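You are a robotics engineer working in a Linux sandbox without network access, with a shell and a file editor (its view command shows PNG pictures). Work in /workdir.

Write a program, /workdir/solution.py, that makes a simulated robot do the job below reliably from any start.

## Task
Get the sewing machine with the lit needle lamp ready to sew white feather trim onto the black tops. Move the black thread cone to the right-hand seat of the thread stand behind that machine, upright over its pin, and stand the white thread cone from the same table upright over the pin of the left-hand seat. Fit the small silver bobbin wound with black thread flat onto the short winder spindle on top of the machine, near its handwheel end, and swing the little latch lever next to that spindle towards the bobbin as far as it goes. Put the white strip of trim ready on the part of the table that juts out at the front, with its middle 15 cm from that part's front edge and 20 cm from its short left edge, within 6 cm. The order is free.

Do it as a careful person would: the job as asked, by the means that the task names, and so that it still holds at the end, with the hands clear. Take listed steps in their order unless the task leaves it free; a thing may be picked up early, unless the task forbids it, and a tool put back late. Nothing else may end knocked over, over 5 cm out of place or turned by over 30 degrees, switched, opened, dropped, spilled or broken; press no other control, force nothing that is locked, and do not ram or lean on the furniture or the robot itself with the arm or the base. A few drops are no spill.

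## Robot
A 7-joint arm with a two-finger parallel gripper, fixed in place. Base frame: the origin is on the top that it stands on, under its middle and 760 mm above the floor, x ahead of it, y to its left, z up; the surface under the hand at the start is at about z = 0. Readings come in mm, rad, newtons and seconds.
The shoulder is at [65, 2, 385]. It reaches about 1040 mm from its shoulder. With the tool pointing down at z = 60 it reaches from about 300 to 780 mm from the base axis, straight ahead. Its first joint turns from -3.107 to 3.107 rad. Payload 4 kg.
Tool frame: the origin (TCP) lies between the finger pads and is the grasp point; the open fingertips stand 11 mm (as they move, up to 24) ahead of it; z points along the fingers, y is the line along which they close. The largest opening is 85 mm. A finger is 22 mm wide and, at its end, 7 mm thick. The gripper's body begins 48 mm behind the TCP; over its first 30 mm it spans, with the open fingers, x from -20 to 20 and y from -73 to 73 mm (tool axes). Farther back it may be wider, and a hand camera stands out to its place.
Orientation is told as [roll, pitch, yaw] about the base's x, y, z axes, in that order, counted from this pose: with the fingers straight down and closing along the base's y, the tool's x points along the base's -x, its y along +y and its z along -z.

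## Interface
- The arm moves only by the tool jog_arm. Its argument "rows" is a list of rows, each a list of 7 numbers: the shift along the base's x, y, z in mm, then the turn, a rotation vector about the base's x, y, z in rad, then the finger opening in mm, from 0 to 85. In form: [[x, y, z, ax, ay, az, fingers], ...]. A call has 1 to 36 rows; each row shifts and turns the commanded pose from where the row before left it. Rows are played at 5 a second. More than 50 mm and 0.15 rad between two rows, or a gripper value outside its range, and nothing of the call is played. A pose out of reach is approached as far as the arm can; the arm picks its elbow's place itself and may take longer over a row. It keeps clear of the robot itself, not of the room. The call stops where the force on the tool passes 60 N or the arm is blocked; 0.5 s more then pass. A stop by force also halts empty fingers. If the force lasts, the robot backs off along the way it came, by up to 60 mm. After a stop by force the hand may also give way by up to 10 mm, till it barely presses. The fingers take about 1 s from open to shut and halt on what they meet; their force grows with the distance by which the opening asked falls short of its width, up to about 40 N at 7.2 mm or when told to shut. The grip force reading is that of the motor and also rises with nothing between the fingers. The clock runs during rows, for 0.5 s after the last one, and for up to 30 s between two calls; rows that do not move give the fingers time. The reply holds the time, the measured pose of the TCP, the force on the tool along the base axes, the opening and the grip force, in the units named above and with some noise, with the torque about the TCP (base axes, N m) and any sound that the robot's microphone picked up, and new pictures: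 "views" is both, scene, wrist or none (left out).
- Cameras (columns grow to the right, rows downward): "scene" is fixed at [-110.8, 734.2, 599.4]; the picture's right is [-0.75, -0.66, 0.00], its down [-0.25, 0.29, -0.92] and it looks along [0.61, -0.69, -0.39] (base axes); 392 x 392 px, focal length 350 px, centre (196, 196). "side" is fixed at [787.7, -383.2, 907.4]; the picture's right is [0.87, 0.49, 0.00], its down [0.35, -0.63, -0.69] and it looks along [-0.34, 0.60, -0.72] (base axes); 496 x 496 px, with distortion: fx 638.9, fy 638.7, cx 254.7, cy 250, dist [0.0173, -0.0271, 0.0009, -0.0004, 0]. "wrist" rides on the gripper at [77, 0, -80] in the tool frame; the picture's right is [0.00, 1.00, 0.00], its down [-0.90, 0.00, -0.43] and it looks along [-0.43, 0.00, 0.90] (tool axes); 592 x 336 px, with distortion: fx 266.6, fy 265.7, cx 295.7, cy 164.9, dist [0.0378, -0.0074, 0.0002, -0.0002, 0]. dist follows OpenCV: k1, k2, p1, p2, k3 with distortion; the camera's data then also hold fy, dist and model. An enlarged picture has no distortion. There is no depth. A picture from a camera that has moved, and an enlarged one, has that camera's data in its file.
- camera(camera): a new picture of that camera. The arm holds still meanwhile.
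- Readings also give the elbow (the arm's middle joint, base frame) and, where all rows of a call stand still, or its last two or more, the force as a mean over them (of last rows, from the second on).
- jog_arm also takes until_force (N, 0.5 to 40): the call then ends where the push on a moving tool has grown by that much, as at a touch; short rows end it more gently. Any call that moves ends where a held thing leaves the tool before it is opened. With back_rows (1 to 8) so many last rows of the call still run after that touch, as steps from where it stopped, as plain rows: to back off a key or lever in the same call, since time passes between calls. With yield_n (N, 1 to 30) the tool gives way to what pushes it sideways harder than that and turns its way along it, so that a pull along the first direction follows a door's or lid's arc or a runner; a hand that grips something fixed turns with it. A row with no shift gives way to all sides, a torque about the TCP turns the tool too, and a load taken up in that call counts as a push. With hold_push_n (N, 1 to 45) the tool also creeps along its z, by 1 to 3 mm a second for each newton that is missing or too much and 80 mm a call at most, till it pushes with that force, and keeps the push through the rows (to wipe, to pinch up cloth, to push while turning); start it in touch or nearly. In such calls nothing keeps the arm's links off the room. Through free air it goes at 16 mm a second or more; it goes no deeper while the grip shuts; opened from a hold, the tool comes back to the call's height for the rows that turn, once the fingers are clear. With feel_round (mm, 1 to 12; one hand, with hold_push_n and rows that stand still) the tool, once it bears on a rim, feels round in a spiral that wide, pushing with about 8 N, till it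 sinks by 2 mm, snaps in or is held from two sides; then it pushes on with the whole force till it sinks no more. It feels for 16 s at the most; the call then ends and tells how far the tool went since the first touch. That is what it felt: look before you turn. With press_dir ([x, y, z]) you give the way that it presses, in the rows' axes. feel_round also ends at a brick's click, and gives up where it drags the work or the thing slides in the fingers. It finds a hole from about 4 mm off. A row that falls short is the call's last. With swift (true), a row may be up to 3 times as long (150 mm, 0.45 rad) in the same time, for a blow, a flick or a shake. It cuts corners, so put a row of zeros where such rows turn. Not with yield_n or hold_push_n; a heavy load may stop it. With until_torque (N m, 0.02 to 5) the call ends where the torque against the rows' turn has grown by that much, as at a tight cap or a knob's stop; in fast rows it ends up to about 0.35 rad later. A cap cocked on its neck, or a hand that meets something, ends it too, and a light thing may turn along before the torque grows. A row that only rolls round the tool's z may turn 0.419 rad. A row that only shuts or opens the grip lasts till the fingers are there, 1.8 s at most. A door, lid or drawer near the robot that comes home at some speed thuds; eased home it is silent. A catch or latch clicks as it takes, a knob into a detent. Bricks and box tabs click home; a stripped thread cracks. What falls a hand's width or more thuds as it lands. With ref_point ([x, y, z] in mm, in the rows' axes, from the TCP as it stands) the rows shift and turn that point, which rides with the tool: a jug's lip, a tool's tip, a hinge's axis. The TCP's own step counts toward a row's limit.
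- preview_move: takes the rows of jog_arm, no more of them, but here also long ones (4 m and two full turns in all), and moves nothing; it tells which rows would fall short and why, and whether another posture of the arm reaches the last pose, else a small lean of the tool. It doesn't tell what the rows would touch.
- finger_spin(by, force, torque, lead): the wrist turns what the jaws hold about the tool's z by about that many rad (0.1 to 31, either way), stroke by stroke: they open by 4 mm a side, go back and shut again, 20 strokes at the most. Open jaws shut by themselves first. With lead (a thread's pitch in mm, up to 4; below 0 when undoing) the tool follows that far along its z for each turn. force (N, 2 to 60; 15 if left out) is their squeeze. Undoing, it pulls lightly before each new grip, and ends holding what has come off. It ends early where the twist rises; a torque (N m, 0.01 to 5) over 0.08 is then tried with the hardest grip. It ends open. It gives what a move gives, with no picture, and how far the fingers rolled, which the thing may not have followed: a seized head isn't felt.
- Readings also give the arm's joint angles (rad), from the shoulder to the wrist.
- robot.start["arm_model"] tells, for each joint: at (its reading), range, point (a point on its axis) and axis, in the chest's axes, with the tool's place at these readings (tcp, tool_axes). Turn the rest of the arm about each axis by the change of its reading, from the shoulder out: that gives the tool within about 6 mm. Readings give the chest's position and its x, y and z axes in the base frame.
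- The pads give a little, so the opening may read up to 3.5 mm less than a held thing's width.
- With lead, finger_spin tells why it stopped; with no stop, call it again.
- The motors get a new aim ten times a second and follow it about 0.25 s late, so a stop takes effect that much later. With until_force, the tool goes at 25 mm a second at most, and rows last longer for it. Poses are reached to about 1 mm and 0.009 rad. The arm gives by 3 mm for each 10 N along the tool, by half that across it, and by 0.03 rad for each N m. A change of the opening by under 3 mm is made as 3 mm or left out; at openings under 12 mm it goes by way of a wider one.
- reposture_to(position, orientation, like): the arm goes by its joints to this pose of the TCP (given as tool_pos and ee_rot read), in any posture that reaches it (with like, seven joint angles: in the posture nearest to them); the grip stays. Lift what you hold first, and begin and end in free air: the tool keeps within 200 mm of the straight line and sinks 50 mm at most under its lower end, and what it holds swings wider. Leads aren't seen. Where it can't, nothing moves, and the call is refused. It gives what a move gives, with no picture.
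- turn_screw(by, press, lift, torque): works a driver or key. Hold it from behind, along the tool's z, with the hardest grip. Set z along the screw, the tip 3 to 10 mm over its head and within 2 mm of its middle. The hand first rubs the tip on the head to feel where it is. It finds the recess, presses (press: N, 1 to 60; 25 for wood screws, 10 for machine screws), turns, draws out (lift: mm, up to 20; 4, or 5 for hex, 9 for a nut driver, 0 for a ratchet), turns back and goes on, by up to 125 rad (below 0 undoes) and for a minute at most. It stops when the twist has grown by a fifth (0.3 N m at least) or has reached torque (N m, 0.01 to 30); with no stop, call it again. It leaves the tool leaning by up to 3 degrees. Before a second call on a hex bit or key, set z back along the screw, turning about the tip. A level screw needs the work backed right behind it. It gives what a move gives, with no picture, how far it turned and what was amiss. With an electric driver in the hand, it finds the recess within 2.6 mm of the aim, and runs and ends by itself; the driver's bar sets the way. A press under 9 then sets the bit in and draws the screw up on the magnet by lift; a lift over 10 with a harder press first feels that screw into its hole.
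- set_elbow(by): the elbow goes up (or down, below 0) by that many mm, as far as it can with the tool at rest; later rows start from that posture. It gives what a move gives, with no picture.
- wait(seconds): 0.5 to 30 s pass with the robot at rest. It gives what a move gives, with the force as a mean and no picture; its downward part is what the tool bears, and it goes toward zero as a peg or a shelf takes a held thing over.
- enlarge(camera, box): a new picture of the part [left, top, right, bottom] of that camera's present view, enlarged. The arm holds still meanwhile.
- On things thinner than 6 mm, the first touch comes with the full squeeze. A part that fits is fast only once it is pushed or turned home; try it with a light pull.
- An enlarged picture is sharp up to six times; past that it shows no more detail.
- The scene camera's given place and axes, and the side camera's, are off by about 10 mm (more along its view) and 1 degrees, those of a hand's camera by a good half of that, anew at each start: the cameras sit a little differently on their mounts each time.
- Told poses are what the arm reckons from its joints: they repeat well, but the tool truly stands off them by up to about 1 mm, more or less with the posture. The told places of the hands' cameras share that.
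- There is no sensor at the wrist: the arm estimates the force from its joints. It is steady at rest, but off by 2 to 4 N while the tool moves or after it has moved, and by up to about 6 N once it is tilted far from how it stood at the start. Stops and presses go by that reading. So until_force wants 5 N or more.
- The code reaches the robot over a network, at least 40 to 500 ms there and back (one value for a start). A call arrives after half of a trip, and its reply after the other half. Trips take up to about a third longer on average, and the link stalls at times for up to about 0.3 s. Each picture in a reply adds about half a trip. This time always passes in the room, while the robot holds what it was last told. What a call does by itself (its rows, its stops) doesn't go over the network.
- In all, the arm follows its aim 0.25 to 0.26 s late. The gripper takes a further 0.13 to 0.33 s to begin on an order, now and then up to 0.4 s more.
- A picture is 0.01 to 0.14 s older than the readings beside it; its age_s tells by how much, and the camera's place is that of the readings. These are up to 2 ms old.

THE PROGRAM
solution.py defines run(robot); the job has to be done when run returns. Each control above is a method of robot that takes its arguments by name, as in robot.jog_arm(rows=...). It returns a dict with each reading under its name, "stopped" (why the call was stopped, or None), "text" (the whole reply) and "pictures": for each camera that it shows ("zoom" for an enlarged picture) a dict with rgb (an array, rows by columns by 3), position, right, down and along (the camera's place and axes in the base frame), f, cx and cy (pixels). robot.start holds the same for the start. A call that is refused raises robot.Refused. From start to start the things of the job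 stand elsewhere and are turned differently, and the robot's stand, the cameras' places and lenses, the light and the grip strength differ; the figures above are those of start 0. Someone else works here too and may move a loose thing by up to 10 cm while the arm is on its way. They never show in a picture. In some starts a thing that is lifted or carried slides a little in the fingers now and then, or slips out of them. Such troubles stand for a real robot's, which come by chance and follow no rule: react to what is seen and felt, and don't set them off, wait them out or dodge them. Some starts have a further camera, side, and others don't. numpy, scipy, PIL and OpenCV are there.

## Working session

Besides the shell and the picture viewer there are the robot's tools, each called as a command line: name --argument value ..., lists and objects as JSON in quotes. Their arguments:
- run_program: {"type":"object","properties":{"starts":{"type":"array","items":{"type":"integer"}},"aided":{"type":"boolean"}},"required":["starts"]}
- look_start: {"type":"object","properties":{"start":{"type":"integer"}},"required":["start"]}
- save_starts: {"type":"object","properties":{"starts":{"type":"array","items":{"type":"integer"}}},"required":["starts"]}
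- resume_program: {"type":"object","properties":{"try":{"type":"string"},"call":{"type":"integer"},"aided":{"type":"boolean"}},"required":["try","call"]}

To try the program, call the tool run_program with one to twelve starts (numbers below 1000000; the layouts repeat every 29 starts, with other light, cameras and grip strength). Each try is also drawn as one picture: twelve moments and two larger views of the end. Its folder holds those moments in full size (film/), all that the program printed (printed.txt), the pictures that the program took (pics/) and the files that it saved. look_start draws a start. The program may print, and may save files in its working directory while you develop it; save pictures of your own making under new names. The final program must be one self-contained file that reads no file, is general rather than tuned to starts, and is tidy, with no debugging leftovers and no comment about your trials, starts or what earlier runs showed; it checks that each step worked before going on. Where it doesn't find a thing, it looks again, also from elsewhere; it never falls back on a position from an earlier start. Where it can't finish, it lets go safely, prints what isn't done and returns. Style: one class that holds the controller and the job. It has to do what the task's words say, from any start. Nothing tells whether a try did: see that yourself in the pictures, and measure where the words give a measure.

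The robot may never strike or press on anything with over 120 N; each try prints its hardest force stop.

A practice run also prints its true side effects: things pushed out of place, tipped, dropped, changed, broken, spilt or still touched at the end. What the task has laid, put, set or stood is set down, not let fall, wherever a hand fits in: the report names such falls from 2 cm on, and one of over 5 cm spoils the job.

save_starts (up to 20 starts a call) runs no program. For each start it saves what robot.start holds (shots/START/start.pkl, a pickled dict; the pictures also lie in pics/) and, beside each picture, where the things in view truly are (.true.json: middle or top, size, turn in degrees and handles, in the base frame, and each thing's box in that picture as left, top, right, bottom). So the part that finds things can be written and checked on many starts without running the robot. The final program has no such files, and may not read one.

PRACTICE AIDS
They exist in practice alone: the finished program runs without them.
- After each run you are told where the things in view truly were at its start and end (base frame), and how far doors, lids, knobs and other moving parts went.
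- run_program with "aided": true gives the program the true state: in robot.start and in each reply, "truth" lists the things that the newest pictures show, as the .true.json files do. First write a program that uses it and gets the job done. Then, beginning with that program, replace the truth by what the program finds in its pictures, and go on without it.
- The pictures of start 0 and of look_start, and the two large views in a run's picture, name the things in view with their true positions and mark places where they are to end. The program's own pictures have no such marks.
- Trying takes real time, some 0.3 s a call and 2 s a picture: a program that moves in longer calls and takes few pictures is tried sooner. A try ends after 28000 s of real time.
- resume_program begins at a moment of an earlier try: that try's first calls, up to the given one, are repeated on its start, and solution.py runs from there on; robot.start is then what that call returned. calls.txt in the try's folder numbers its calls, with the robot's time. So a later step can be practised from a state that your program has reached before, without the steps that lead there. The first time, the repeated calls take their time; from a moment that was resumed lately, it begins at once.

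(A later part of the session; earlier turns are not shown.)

```bash
cd /workdir && cat src/a_head.py src/b_move.py src/c_geom.py
```

```text
"""Gets the sewing machine ready: two thread cones, the bobbin, its latch and the trim.

Lengths are in mm, angles in degrees unless they are named otherwise, and places
in the robot's base frame. Everything is found with the camera on the hand.
"""
import itertools
from types import SimpleNamespace

import cv2
import numpy as np
from scipy.optimize import least_squares
from scipy.spatial.transform import Rotation

UP = np.array([0.0, 0.0, 1.0])
FLAT = np.array([1.0, 1.0, 0.0])

# The robot.
FINGERS_DOWN = np.diag([-1.0, 1.0, -1.0])
LENS_ON_TOOL = np.array([77.0, 0.0, -80.0])
LENS_AXES = np.array([[0.0, 1.0, 0.0], [-0.902, 0.0, -0.431], [-0.431, 0.0, 0.902]]).T
SHOULDER = np.array([62.0, 0.0, 385.0])
WRIST_BEHIND_TCP = 310.0
WRIST_REACH = (305.0, 715.0)
LAST_JOINT_GAP = 12.0        # the last joint cannot bring the tool's yaw this near to the arm's own
WIDE_OPEN, FINGER_WIDTH = 85.0, 22.0
ROBOT_FOOT = 135.0           # half the width of the plate that it stands on
MOUNT_SPREAD = np.array([5.0, 5.0, 9.0, 0.008, 0.008, 0.008])
HOME, HOME_YAW = np.array([390.0, 240.0, 520.0]), -45.0
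HOME_JOINTS = [0.6, 0.1, 0.0, 1.4, 0.0, 1.6, 1.8]
TRAVEL_HEIGHT = 340.0
TURNING_PLACE = np.array([450.0, 260.0, 390.0])      # every yaw is in reach here

# The things of the job.
CONE_HEIGHT = 115.0
CONE_TAPER = 0.2             # mm of width for each mm of height
TUBE_RADIUS, TUBE_HEIGHT = 14.0, 111.3      # the green tube's end, and its middle's height over the cone's foot
LYING_CONE_HEIGHT, LYING_CONE_TILT = 28.0, 97.0      # of its middle over the table, and from upright
SEAT_RADIUS, SEAT_PIN_HEIGHT = 52.0, 70.0
BOBBIN_RADIUS, BOBBIN_HEIGHT, BOBBIN_HOLE_RADIUS = 10.5, 9.0, 3.17
WINDER_RADIUS, SPINDLE_HEIGHT = 12.9, 11.0
BOBBIN_PLAY = 0.6            # how far off the spindle's axis the bobbin still slips on
LATCH_LENGTH, LATCH_WIDTH = 42.0, 6.5
TRIM_WIDTH = 30.0
MACHINE_FRONT, MACHINE_END = 60.0, 200.0      # the hand keeps so far in front of the winder, or to its right

# How they are handled.
CONE_LEAN, CONE_OPENING, CONE_GRIP_HEIGHT, CONE_CLEARANCE = 30.0, 82.0, 77.0, 150.0
POLE_DETOUR = 100.0          # cones pass this far in front of the seats, clear of the stand's pole
BOBBIN_LEAN, BOBBIN_OPENING, BOBBIN_GRIP_HEIGHT = 8.0, 36.0, 4.4      # the fingertips' height over its underside
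STEEP_LEAN = 27.0            # keeps the hand off the machine when the fingers work close in front of it
TRIM_OPENING, TRIM_PUSH = 50.0, 6.0      # mm and N
TRIM_PLACE, TRIM_TOLERANCE = (200.0, 150.0), 30.0      # from the jutting part's left edge and from its front edge
# Views of the winder: yaw from the arm's own, lean, distance, and angle above the lens's axis.
WINDER_VIEWS = ((-69, 12, 160, 8), (-30, 26, 160, 20), (-50, 3, 280, -12), (-110, -29, 210, 21),
                (-205, -8, 290, 21), (-230, 0, 160, 21), (-250, -29, 190, -12))


def unit(vector):
    return vector / np.linalg.norm(vector, axis=-1, keepdims=True)


def heading(yaw):
    """The level unit vector (or vectors) at this yaw."""
    yaw = np.radians(yaw)
    return np.stack([np.cos(yaw), np.sin(yaw), np.zeros_like(yaw)], -1)


def yaw_of(vector):
    return float(np.degrees(np.arctan2(vector[1], vector[0])))


def wrapped(angle, period=360.0):
    return (angle + period / 2) % period - period / 2


def level_distance(a, b):
    return float(np.linalg.norm((a - b)[:2]))


def attitude(yaw, lean=0.0):
    """The tool's axes with the fingers down, leaning so that they point towards yaw."""
    return Rotation.from_euler("ZY", [yaw, -lean], degrees=True).as_matrix() @ FINGERS_DOWN


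class Job:
    """Holds the controller and does the job.

    A step that goes wrong raises RuntimeError; it is then begun again with a fresh look.
    """

    def __init__(self, robot):
        self.robot = robot
        self.held = None             # the opening with which a thing was gripped, while it is in the hand
        self.trail = []              # the poses that the held thing has come by
        self.mount = np.zeros(6)     # shift and turn of the hand camera from its told pose, in its own axes
        self.read(robot.start)
        self.opening = WIDE_OPEN     # the opening asked for
        self.yaw, self.lean = self.angles[0], -self.angles[1]      # the attitude asked for
        lens = robot.start["pictures"]["wrist"]
        self.focal, self.centre = lens["f"], np.array([lens["cx"], lens["cy"]])
        self.frame = np.array(lens["rgb"].shape[1::-1], float)
        self.corner = self.back = self.left = None    # the jutting part's front left corner, and the table's axes
        self.facing = None           # the yaw that faces the table's back
        self.winder = None           # the middle of the winder's disc
        self.latch_at_rest = None    # the yaw of the latch before it is swung
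        self.latch_force = 18.0      # N; each further push is firmer
        self.seats = {}              # the middle of each seat's top
        self.seats_seen_free = set()
        self.last_seen = {}

    # ------------------------------------------------------------------ moving

    def read(self, reply):
        """Takes in the readings of a reply, and notices a thing that has left the hand."""
        self.tcp = np.array(reply["tool_pos"], float)
        self.axes = Rotation.from_euler("xyz", reply["ee_rot"]).as_matrix() @ FINGERS_DOWN
        self.angles = np.degrees(reply["ee_rot"][::-1])
        self.joints = np.array(reply["joint angles"], float)
        joint_yaw = yaw_of(self.tcp) + np.degrees(self.joints[6]) - 180
        self.angles[0] = joint_yaw + wrapped(self.angles[0] - joint_yaw)
        self.width = max(float(reply["gripper_width"]), 0.0)
        self.stopped = reply.get("stopped")
        if self.held is not None and (self.width < 0.4 * self.held or "left the tool" in (self.stopped or "")):
            self.held = None
            raise RuntimeError("it slipped out of the fingers")

    def tip_length(self, opening=None):
        """How far the fingertips stand ahead of the TCP."""
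        opening = self.width if opening is None else opening
        return 24.0 - 13.0 * (min(opening, WIDE_OPEN) / WIDE_OPEN) ** 2.6

    def tips_at(self, spot, yaw, lean):
        """The TCP's place that puts the tips of nearly shut fingers at spot."""
        return spot - attitude(yaw, lean)[:, 2] * self.tip_length(2 * BOBBIN_RADIUS)

    @staticmethod
    def in_reach(position, yaw, lean):
        wrist = position - WRIST_BEHIND_TCP * attitude(yaw, lean)[:, 2] - SHOULDER
        return (WRIST_REACH[0] < np.linalg.norm(wrist) < WRIST_REACH[1]
                and abs(wrapped(yaw - yaw_of(wrist))) > LAST_JOINT_GAP)

    def first_in_reach(self, positions, attitudes):
        """The first of these (yaw, lean) pairs with which the hand gets to all of the positions."""
        for yaw, lean in attitudes:
            if all(self.in_reach(position, yaw, lean) for position in positions):
                return yaw, lean
        raise RuntimeError("it is out of reach")

    @staticmethod
    def over(position, height, yaw, lean):
        """The place at this height over position, drawn in towards the robot where it is out of reach."""
        wrist = position * FLAT + UP * height - WRIST_BEHIND_TCP * attitude(yaw, lean)[:, 2] - SHOULDER
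        excess = np.linalg.norm(wrist[:2]) - np.sqrt(WRIST_REACH[1] ** 2 - wrist[2] ** 2)
        return position * FLAT + UP * height - unit(wrist * FLAT) * max(excess, 0)

    def jog(self, position, yaw=None, lean=None, step=45.0, **options):
        """Goes straight to a pose, turning the way that the last joint's range allows."""
        if yaw is not None:
            self.yaw = yaw_of(position) - 180 + wrapped(yaw - yaw_of(position) + 180)
        if lean is not None:
            self.lean = lean
        while True:
            shift, turn = position - self.tcp, np.array([self.yaw, -self.lean, 0.0]) - self.angles
            count = int(max(1, np.ceil(np.linalg.norm(shift) / step), np.ceil(np.linalg.norm(turn) / 7)))
            frames = Rotation.from_euler("ZYX", np.linspace(self.angles, self.angles + turn, count + 1), degrees=True)
            rows = [[*(shift / count).tolist(), *roll.tolist(), self.opening]
                    for roll in (frames[1:] * frames[:-1].inv()).as_rotvec()[:36]]
            begun = self.tcp, self.angles
            self.read(self.robot.jog_arm(rows=rows, **options))
            stuck = np.linalg.norm(self.tcp - begun[0]) + np.linalg.norm(self.angles - begun[1]) < 10
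            if count <= 36 or self.stopped or stuck:
                return

    def move(self, position, yaw=None, lean=None, step=45.0):
        """Goes straight to a pose through free air."""
        self.jog(position, yaw, lean, step)
        if self.stopped or np.linalg.norm(self.tcp - position) > 12:
            raise RuntimeError(f"the hand did not get to {np.round(position)} ({self.stopped or 'out of reach'})")
        self.trail.append((self.tcp, self.yaw, self.lean))

    def travel(self, position, yaw, lean):
        """Goes to a pose by a way that stays above the things on the table and above the machine."""
        turn = yaw_of(position) - 180 + wrapped(yaw - yaw_of(position) + 180) - self.angles[0]
        far = level_distance(self.tcp, position) > 130 or abs(turn) > 45
        height = TRAVEL_HEIGHT if far else min(max(self.tcp[2], position[2]), TRAVEL_HEIGHT)
        if self.tcp[2] < height - 30:
            self.jog(self.over(self.tcp, height, self.yaw, self.lean))
        if abs(turn) > 100:
            self.jog(TURNING_PLACE, self.angles[0] + turn / 2, 0.0)
        if position[2] < height - 30:
            self.jog(self.over(position, height, yaw, lean), yaw, lean)
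        self.move(position, yaw, lean)

    def touch(self, position, force=6.0, step=3.0):
        """Goes slowly towards a place and tells whether it met something on the way."""
        self.jog(position, step=step, until_force=force)
        return bool(self.stopped)

    def fingers(self, opening):
        self.opening = float(opening)
        self.read(self.robot.jog_arm(rows=[[0, 0, 0, 0, 0, 0, self.opening]] * 2))

    def grasp(self, least, most):
        """Shuts the fingers on a thing whose width lies in this range."""
        self.fingers(0)
        if not least <= self.width <= most:
            raise RuntimeError(f"the fingers shut to {self.width:.1f} mm")
        self.held, self.trail = self.width, [(self.tcp, self.yaw, self.lean)]

    def release(self, opening):
        self.held = None
        self.fingers(opening)

    def take_posture(self):
        """Brings the arm into the elbow-up posture from which all of the work is reached."""
        if self.tcp[2] < TRAVEL_HEIGHT:
            self.jog(self.over(self.tcp, TRAVEL_HEIGHT, self.yaw, self.lean))
        for shift, turn in (((0, 0, 0), 0), ((0, 80, -40), -90), ((60, 60, -60), -45)):
            self.jog(HOME + shift, HOME_YAW + turn, 0.0)
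            try:
                self.read(self.robot.reposture_to(position=HOME.tolist(), like=HOME_JOINTS,
                                                  orientation=[0, 0, float(np.radians(HOME_YAW))]))
            except self.robot.Refused:
                self.read(self.robot.set_elbow(by=150))
            else:
                self.yaw = HOME_YAW
                return

    # ------------------------------------------------------------------ looking

    def look(self):
        return self.as_view(self.robot.camera(camera="wrist")["pictures"]["wrist"])

    def look_closely(self, target, half):
        """An enlarged picture that shows at least half mm to each side of target."""
        lens = SimpleNamespace(origin=self.tcp + self.axes @ LENS_ON_TOOL, axes=self.axes @ LENS_AXES,
                               focal=self.focal, centre=self.centre)
        rows = half * self.focal / np.linalg.norm(target - lens.origin)
        size = self.frame / 2 * np.clip(2 * rows / self.frame[1], 1 / 6, 0.9)
        middle = np.clip(self.project(lens, target), size, self.frame - size)
        box = [int(round(edge)) for edge in (*(middle - size), *(middle + size))]
        return self.as_view(self.robot.enlarge(camera="wrist", box=box)["pictures"]["zoom"])

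    def viewpoint(self, target, yaw, lean, distance, above=5.0, aside=0.0):
        """The TCP's place from which target shows so far away, so many degrees above and beside the lens's axis."""
        sight = unit(np.array([np.tan(np.radians(aside)), -np.tan(np.radians(above)), 1.0]))
        return target - attitude(yaw, lean) @ (LENS_ON_TOOL + LENS_AXES @ sight * distance)

    def look_from(self, position, yaw, lean):
        self.travel(position, yaw, lean)
        return self.look()

    def look_from_each(self, positions, leans):
        """Views from these places, facing the table's back, each with the first of the leans that is in reach."""
        views = []
        for position in positions:
            lean = next((lean for lean in leans if self.in_reach(position, self.facing, lean)), None)
            if lean is not None:
                views.append(self.look_from(position, self.facing, lean))
        return views

    def look_down_on(self, spot, shifts=(-60, 60)):
        """Wide views of the table round spot, from high up and from places apart along the table."""
        return self.look_from_each([spot * FLAT + self.left * shift + self.back * 20 + UP * 400 for shift in shifts],
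                                   (-15, 0, 15, -30))

    # ------------------------------------------------------------------ pictures and their geometry

    def as_view(self, picture):
        """A hand camera's picture without distortion, with a mask of what the fingers leave free."""
        focal = np.array([picture["f"], picture.get("fy", picture["f"])], float)
        centre = np.array([picture["cx"], picture["cy"]], float)
        rgb = np.asarray(picture["rgb"], np.float32)
        free = np.ones(rgb.shape[:2], np.float32)
        if "dist" in picture:
            lens = np.array([[focal[0], 0, centre[0]], [0, focal[1], centre[1]], [0, 0, 1]])
            rgb, free = (cv2.undistort(a, lens, np.asarray(picture["dist"], float)) for a in (rgb, free))
        for side in (-1, 1):
            inner = self.width / 2 - 1
            corners = np.array([[x, side * (inner + y), z] for x in (-14, 14) for y, z in
                                ((0, self.tip_length() + 3), (16, self.tip_length() + 3), (0, -30), (48, -30))])
            seen = (corners - LENS_ON_TOOL) @ LENS_AXES
            outline = cv2.convexHull((seen[:, :2] / seen[:, 2:] * focal + centre).astype(np.int32))
            cv2.fillConvexPoly(free, outline, 0)
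        axes = Rotation.from_matrix(np.array([picture[k] for k in ("right", "down", "along")], float).T)
        return SimpleNamespace(rgb=rgb, grey=rgb.mean(2), free=free, focal=focal, centre=centre,
                               origin=np.array(picture["position"], float), axes=axes.as_matrix())

    def lens_pose(self, view, mount=None):
        """Place and axes of the camera, corrected by how it truly sits on its mount."""
        mount = self.mount if mount is None else mount
        return view.origin + view.axes @ mount[:3], view.axes @ Rotation.from_rotvec(mount[3:]).as_matrix()

    def project(self, view, points):
        origin, axes = self.lens_pose(view)
        seen = (points - origin) @ axes
        return seen[..., :2] / np.maximum(seen[..., 2:], 1.0) * view.focal + view.centre

    def ray(self, view, pixels, mount=None):
        origin, axes = self.lens_pose(view, mount)
        flat = (np.asarray(pixels, float) - view.centre) / view.focal
        return origin, unit(np.concatenate([flat, np.ones_like(flat[..., :1])], -1) @ axes.T)

    def on_level(self, view, pixels, height):
        """Where the rays through these pixels meet the level plane at this height."""
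        origin, along = self.ray(view, pixels)
        return origin + along * (height - origin[2]) / np.minimum(along[..., 2:], -1e-3)

    def triangulate(self, sightings):
        """The point nearest to the rays of (view, pixel) pairs, and by how much they miss it at most."""
        rays = [self.ray(view, pixel) for view, pixel in sightings]
        across = [np.eye(3) - np.outer(along, along) for _, along in rays]
        point = np.linalg.lstsq(sum(across), sum(m @ origin for m, (origin, _) in zip(across, rays)), rcond=None)[0]
        return point, max(np.linalg.norm(m @ (point - origin)) for m, (origin, _) in zip(across, rays))

    def sample(self, view, points, layer=None):
        """A layer of the view (grey, if none is given) at a 2-D array of points, and which of them show."""
        pixels = self.project(view, points).astype(np.float32)
        values = cv2.remap(view.grey if layer is None else layer, pixels, None, cv2.INTER_LINEAR,
                           borderMode=cv2.BORDER_REPLICATE)
        return values, cv2.remap(view.free, pixels, None, cv2.INTER_LINEAR) > 0.99

    @staticmethod
    def grid(centre, half, pitch):
        """A level square of points round centre; columns go along x and rows along y."""
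        steps = np.arange(-half, half + pitch / 2, pitch)
        x, y = np.meshgrid(steps, steps)
        return np.asarray(centre, float) + np.stack([x, y, np.zeros_like(x)], -1)

    def ring_map(self, view, points, pitch, radii):
        """For each point of a grid, how well the edges round it follow circles of these radii (up to 1)."""
        grey, shows = self.sample(view, points)
        grey = cv2.GaussianBlur(np.log(grey + 15), (0, 0), 0.8)
        gx, gy = (cv2.Sobel(grey, cv2.CV_32F, *order) / 8 for order in ((1, 0), (0, 1)))
        weight = cv2.erode(shows.astype(np.float32), np.ones((5, 5))) / (gx * gx + gy * gy + 0.012 ** 2)
        half = int(max(radii) / pitch) + 3
        x, y = np.meshgrid(*[np.arange(-half, half + 1.0)] * 2)
        ring = sum(np.exp(-(np.hypot(x, y) - radius / pitch) ** 2) for radius in radii)
        ring, turn = ring / ring.sum(), 2 * np.arctan2(y, x)
        return (cv2.filter2D((gx * gx - gy * gy) * weight, -1, ring * np.cos(turn), borderType=cv2.BORDER_CONSTANT)
                + cv2.filter2D(2 * gx * gy * weight, -1, ring * np.sin(turn), borderType=cv2.BORDER_CONSTANT))

    def sweep_for_rings(self, views, centre, half, pitch, heights, radii, count):
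        """The level rings that all views agree on best, as (score, centre) pairs, best first."""
        points = self.grid(centre * FLAT, half, pitch)
        scores = np.array([np.min([self.ring_map(view, points + UP * height, pitch, radii) for view in views], 0)
                           for height in heights])
        best, level = scores.max(0), scores.argmax(0)
        found = []
        for _ in range(count):
            row, column = np.unravel_index(best.argmax(), best.shape)
            found.append((float(best[row, column]), points[row, column] + UP * heights[level[row, column]]))
            cv2.circle(best, (int(column), int(row)), int(1.5 * max(radii) / pitch), -1.0, -1)
        return found

    def fit_circle(self, view, centre, radius, slack, outward=0, contrast=0.05):
        """Fits a level circle to the edges within slack of the given one.

        outward is 1 where it must get brighter outwards, -1 where darker and 0 for either.
        Gives the centre (at the given height), the radius and the share of the rim that was seen.
        """
        spokes = heading(np.arange(0.0, 360.0, 5.0))
        pixel = np.linalg.norm(centre - view.origin) / view.focal[0]
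        reach = np.arange(max(radius - slack, 0.3 * radius), radius + slack, pixel / 2)
        grey, shows = self.sample(view, centre + spokes[:, None] * reach[:, None])
        grey = cv2.GaussianBlur(np.sqrt(grey / 128), (0, 0), sigmaX=2.0, sigmaY=0.01)
        slope = np.gradient(grey, axis=1) * 6
        slope = (slope * outward if outward else np.abs(slope)) * shows
        middle = slope[:, 1:-1]
        spoke, step = np.nonzero((middle > contrast) & (middle >= slope[:, :-2]) & (middle > slope[:, 2:])
                                 & shows[:, :-2] & shows[:, 2:])
        if len(spoke) < 12:
            return centre, radius, 0.0
        before, peak, after = (slope[spoke, step + k] for k in range(3))
        distance = reach[step + 1] + pixel / 4 * (before - after) / (before - 2 * peak + after)
        edges = spokes[spoke, :2] * distance[:, None]
        tolerance = max(0.7 * pixel, 0.022 * radius)
        shifts = self.grid(np.zeros(3), slack, max(tolerance, slack / 20)).reshape(-1, 3)[:, :2]
        distances = np.linalg.norm(edges - shifts[:, None], axis=2)
        sizes = radius * np.array([0.94, 0.97, 1.0, 1.03, 1.06])
        votes = np.array([np.exp(-((distances - size) / (2 * tolerance)) ** 2) @ np.minimum(peak, 4 * contrast)
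                          for size in sizes])
        size, shift = np.unravel_index(votes.argmax(), votes.shape)
        fit = least_squares(lambda c: np.append(np.linalg.norm(edges - c[:2], axis=1) - c[2], 0.2 * (c[2] - radius)),
                            [*shifts[shift], sizes[size]], loss="arctan", f_scale=tolerance)
        agreeing = np.unique(spoke[np.abs(fit.fun[:-1]) < 1.5 * tolerance])
        return centre + [*fit.x[:2], 0], float(fit.x[2]), len(agreeing) / len(spokes)
```

```bash
cd /workdir && cat src/d_see.py
```

```text
    # ------------------------------------------------------------------ what the pictures show

    def table_in(self, view):
        """The table's yaw and the front left corner of its jutting part, or None."""
        pitch = 2.5
        points = self.grid(view.origin * FLAT, 650, pitch)
        grey, shows = self.sample(view, points)
        dark = (grey < 0.55 * np.percentile(grey[shows], 75)) & shows
        floor = cv2.morphologyEx(dark.astype(np.uint8), cv2.MORPH_OPEN, np.ones((15, 15)))
        inside = cv2.erode(shows.astype(np.uint8), np.ones((7, 7))) > 0
        rim = (cv2.dilate(floor, np.ones((3, 3))) > floor) & ~dark & inside
        smooth = cv2.GaussianBlur(floor.astype(np.float32), (0, 0), 2.5)
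        inward = -np.stack([cv2.Sobel(smooth, cv2.CV_32F, 1, 0), cv2.Sobel(smooth, cv2.CV_32F, 0, 1), 0 * smooth], -1)
        spots, inward = points[rim], unit(inward[rim] + 1e-9)

        def longest_line(spots, inward, normal):
            spots = spots[inward @ normal > 0.95]
            offsets = spots @ normal
            return max((spots[np.abs(offsets - offset) < 6] for offset in offsets[::4]), key=len, default=spots)

        front = max((longest_line(spots, inward, heading(yaw)) for yaw in np.arange(-135.0, 45.0, 1.5)), key=len)
        if len(front) * pitch < 350:
            return None
        back = np.linalg.svd((front - front.mean(0))[:, :2], full_matrices=False)[2][1]
        back = np.append(back, 0) * np.sign(back @ (view.origin - front.mean(0))[:2])
        left, depth = np.cross(UP, back), (spots - front.mean(0)) @ back
        jutting = (depth > 15) & (depth < 130) & (np.abs(spots @ left - (front @ left).max()) < 60)
        side = longest_line(spots[jutting], inward[jutting], -left)
        if len(side) * pitch < 60:
            return None
        return yaw_of(back), back * (front @ back).mean() + left * (side @ left).mean()

    def tubes_in(self, view):
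        """The green card tubes that stick out of thread cones: the pixel of each, and the angle that it spans."""
        rgb = cv2.GaussianBlur(view.rgb, (0, 0), 0.7)
        white = np.median(rgb[view.grey >= np.percentile(view.grey, 70)], 0)
        red, green, blue = (rgb / white).transpose(2, 0, 1)
        greenness = green - np.maximum(red, blue)
        peak = cv2.dilate(greenness, np.ones((9, 9)))
        mask = (greenness > np.maximum(0.35 * peak, 0.035)).astype(np.uint8)
        blocked = cv2.dilate((view.free < 0.99).astype(np.uint8), np.ones((3, 3)), borderValue=1,
                             borderType=cv2.BORDER_CONSTANT)
        tubes = []
        for outline in cv2.findContours(cv2.morphologyEx(mask, cv2.MORPH_CLOSE, np.ones((3, 3))),
                                        cv2.RETR_EXTERNAL, cv2.CHAIN_APPROX_NONE)[0]:
            moments, (columns, rows) = cv2.moments(cv2.convexHull(outline)), outline[:, 0].T
            if moments["m00"] > 25 and peak[rows, columns].max() > 0.06 and not blocked[rows, columns].any():
                pixel = np.array([moments["m10"], moments["m01"]]) / moments["m00"]
                rays = self.ray(view, outline[:, 0])[1]
                tubes.append(SimpleNamespace(pixel=pixel, angle=np.linalg.norm(rays[:, None] - rays, axis=2).max()))
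        return tubes

    def colour_of(self, views, top):
        """The colour of the thread on an upright cone with its tube at top."""
        shades = []
        for view in views:
            around = heading(yaw_of(view.origin - top) + np.arange(-40.0, 41.0, 10.0))
            depths = np.arange(10.0, 50.0, 5.0)[:, None, None]
            rgb, shows = self.sample(view, top - UP * depths + around * (19 + 0.12 * depths), view.rgb)
            shades.extend(rgb[shows] / np.percentile(view.grey, 70))
        if not shades:
            return None
        shade = np.median(shades, 0)
        if shade.max() < 0.3:
            return "black"
        return "white" if shade.min() > 0.7 * shade.max() else "coloured"

    def cones_in(self, views):
        """The cones whose tubes show in two views: the tube's middle and the thread's colour."""
        cones = []
        for first, second in itertools.combinations(views, 2):
            for a, b in itertools.product(self.tubes_in(first), self.tubes_in(second)):
                tube, miss = self.triangulate([(first, a.pixel), (second, b.pixel)])
                widths = np.array([a.angle, b.angle]) * np.linalg.norm(tube - [first.origin, second.origin], axis=1)
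                if miss < 4 and np.all(np.abs(widths / (2 * TUBE_RADIUS) - 1) < 0.25):
                    cones.append(SimpleNamespace(tube=tube, colour=self.colour_of([first, second], tube)))
        return cones

    def upright_cones_in(self, views, colour):
        """The tubes of the cones of this colour that stand on the table or higher."""
        return [cone.tube for cone in self.cones_in(views)
                if cone.colour == colour and cone.tube[2] > 0.8 * TUBE_HEIGHT]

    def tube_ends_in(self, view):
        """The ends of card tubes that lie on the open table: the width and the place of each, narrowest first."""
        ends = [(tube.angle, self.on_level(view, tube.pixel, LYING_CONE_HEIGHT)) for tube in self.tubes_in(view)]
        ends = [(angle * np.linalg.norm(end - view.origin), end) for angle, end in ends if self.is_open(end, 40)]
        return sorted(ends, key=lambda end: end[0])

    def lying_cone_in(self, view):
        """A cone that lies on its side: its middle and the yaw from its tip to its foot; or None."""
        for (narrow, tip), (wide, foot) in itertools.combinations(self.tube_ends_in(view), 2):
            if wide > 1.2 * narrow and 0.8 < level_distance(tip, foot) / CONE_HEIGHT < 1.1:
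                return (tip + foot) / 2, yaw_of(foot - tip)
        return None

    def dark_spots_in(self, view, height):
        """Dark spots no larger than a bobbin on a bright surface, darkest first."""
        grey = cv2.GaussianBlur(view.grey, (0, 0), 0.8)
        size = int(1.2 * 2 * BOBBIN_RADIUS * view.focal[0] / (view.origin[2] - height)) | 1
        around = cv2.morphologyEx(grey, cv2.MORPH_CLOSE, np.ones((size, size)))
        depth = (around - grey) / np.percentile(view.grey, 70) * view.free
        count, labels, boxes, _ = cv2.connectedComponentsWithStats((depth > 0.15).astype(np.uint8))
        spots = []
        for label in range(1, count):
            if boxes[label, 2:4].max() <= 1.6 * size:
                rows, columns = np.nonzero(labels == label)
                weights = depth[rows, columns]
                pixel = np.array([columns @ weights, rows @ weights]) / weights.sum()
                spots.append((weights.max(), self.on_level(view, pixel, height)))
        return [spot for _, spot in sorted(spots, key=lambda entry: -entry[0])
                if self.is_open(spot) and level_distance(spot, view.origin) < 280]

    def bobbin_in(self, view, guess, slack):
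        """A flat bobbin near guess, or None: the middle of its top face, at guess's height and as its size tells."""
        pitch = max(0.2, np.linalg.norm(guess - view.origin) / view.focal[0])
        points = self.grid(guess, slack + BOBBIN_RADIUS + 2, pitch)
        scales = (0.9, 0.95, 1.0, 1.05, 1.1)
        holes, rims = (np.array([self.ring_map(view, points, pitch, [radius * scale]) for scale in scales])
                       for radius in (BOBBIN_HOLE_RADIUS, BOBBIN_RADIUS))
        best = np.unravel_index((holes + rims).argmax(), holes.shape)
        if holes[best] + rims[best] < 0.8 or min(holes[best], rims[best]) < 0.18:
            return None
        for radius, outward, contrast in ((BOBBIN_HOLE_RADIUS, 1, 0.015), (BOBBIN_RADIUS, 0, 0.01)):
            top, seen, share = self.fit_circle(view, points[best[1:]], radius * scales[best[0]], 1.2, outward, contrast)
            if share > 0.6:
                origin = self.lens_pose(view)[0]
                return SimpleNamespace(top=top, by_size=origin + (top - origin) * radius / seen)
        return None

    def bobbin_edge_in(self, view, guess):
        """The band of thread of a bobbin on its edge near guess: its middle and the way of its axle; or None."""
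        points = self.grid(guess * FLAT + UP * BOBBIN_RADIUS, 25, 0.4)
        grey = cv2.GaussianBlur(self.sample(view, points)[0], (0, 0), 1.5)
        seed = np.where(np.linalg.norm((points - guess) * FLAT, axis=2) < 9, grey, 255).argmin()
        darkest, ground = grey.flat[seed], np.median(grey)
        labels = cv2.connectedComponents((grey < 0.72 * darkest + 0.28 * ground).astype(np.uint8))[1]
        band = points[labels == labels.flat[seed]]
        if darkest > 0.55 * ground or len(band) < 100:
            return None
        ways = np.linalg.svd(band - band.mean(0), full_matrices=False)[2][:2]
        length, width = np.sqrt(12) * (band @ ways.T).std(0)
        return (band.mean(0), ways[1]) if 15 < length < 26 and 4.5 < width < 0.65 * length else None

    def latch_in(self, view):
        """The dark bar next to the winder: its free end, which points to the front, and its direction; or None."""
        pitch = 0.5
        points = self.grid(self.winder + UP * SPINDLE_HEIGHT, 65, pitch)
        grey, shows = self.sample(view, points)
        shade = np.where(shows, np.clip(grey / np.median(grey[shows]), 0.5, 1.0), 1.0).astype(np.float32)
        near = np.abs(np.linalg.norm(points - points.mean((0, 1)), axis=2) - 30) < 15
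        offsets = self.grid(np.zeros(3), LATCH_LENGTH / 2 + 6, pitch)
        bars = []
        for way in heading(self.facing + 180 + np.arange(-50.0, 51.0)):
            beyond = np.maximum(np.abs(offsets @ way) - LATCH_LENGTH / 2,
                                np.abs(offsets @ np.cross(UP, way)) - LATCH_WIDTH / 2)
            bar, margin = beyond < 0, (beyond > 0.5) & (beyond < 3.5)
            contrast = cv2.filter2D(shade, -1, margin / margin.sum() - bar / bar.sum()) * near
            middle = points[np.unravel_index(contrast.argmax(), contrast.shape)]
            bars.append((contrast.max(), middle + way * LATCH_LENGTH / 2, way))
        contrast, end, way = max(bars, key=lambda bar: bar[0])
        return (end, way) if contrast > 0.12 else None

    def trim_in(self, view):
        """The white strip on the open table, known by its two sharp edges: its middle, yaw and length; or None."""
        pitch = 2.0
        points = self.grid(view.origin * FLAT, min(2.2 * view.origin[2], 520), pitch)
        blue, shows = self.sample(view, points, view.rgb[..., 2])
        shade = np.log(cv2.GaussianBlur(blue, (0, 0), 0.7) + 5)
        dark = (cv2.dilate(shade, np.ones((9, 9))) - shade > 0.7) | (blue < 0.4 * np.percentile(view.rgb[..., 2], 70))
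        known = cv2.erode((shows & ~dark).astype(np.float32), np.ones((5, 5)))
        offsets = self.grid(np.zeros(3), TRIM_WIDTH + 4, pitch)

        def sharp_drop(outward):
            """By how much it gets darker half a width away, less the slope that a soft shadow would have there."""
            beyond, aside = offsets @ outward - TRIM_WIDTH / 2, np.abs(offsets @ np.cross(UP, outward))
            bands = [(aside < 9) & (np.abs(beyond - at) < 2) for at in (-11, -5, 5, 11)]
            kernel = sum(weight * band / band.sum() for weight, band in zip((-5 / 6, 11 / 6, -11 / 6, 5 / 6), bands))
            return cv2.filter2D(shade, -1, kernel) * (cv2.filter2D(known, -1, sum(bands) / np.sum(bands)) > 0.99)

        drop = np.max([np.minimum(sharp_drop(way), sharp_drop(-way)) for way in heading(np.arange(0.0, 180, 15))], 0)
        spine = (drop > 0.04) & (drop > 0.6 * cv2.dilate(drop, np.ones((15, 15)))) & self.is_open(points, 45)
        count, labels = cv2.connectedComponents(cv2.dilate(spine.astype(np.uint8), np.ones((9, 9))))
        strips = []
        for label in range(1, count):
            part = spine & (labels == label)
            spots = points[part]
            way = np.linalg.svd(spots - spots.mean(0), full_matrices=False)[2][0]
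            along = spots @ way
            middle = np.mean([spots[np.abs(along - at) < 10].mean(0) for at in np.unique(along.round(-1))], 0)
            distances = np.linalg.norm(spots - middle, axis=1)
            spot = spots[distances < distances.min() + 20].mean(0)
            if 120 < np.ptp(along) < 300 and self.is_open(spot):
                strips.append(SimpleNamespace(middle=middle, spot=spot, yaw=yaw_of(way), length=np.ptp(along),
                                              weight=drop[part].sum()))
        return max(strips, key=lambda strip: strip.weight, default=None)

    def is_open(self, points, margin=0.0):
        """Which points lie on the open table: in front of the machine, or beside its handwheel end."""
        ahead, beside = (self.winder - points) @ self.back, (self.winder - points) @ self.left
        return (((points - self.corner) @ self.back > 5) & ((points - self.corner) @ self.left < 150)
                & (ahead + margin > np.where(beside > MACHINE_END, 0, MACHINE_FRONT))
                & (np.abs(points[..., :2]).max(-1) > ROBOT_FOOT - margin) & (points[..., 0] > 0))

    def on_table(self, from_left, from_front, height=0.0):
        """The point so far from the jutting part's left edge and from its front edge."""
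        return self.corner - self.left * from_left + self.back * from_front + UP * height
```

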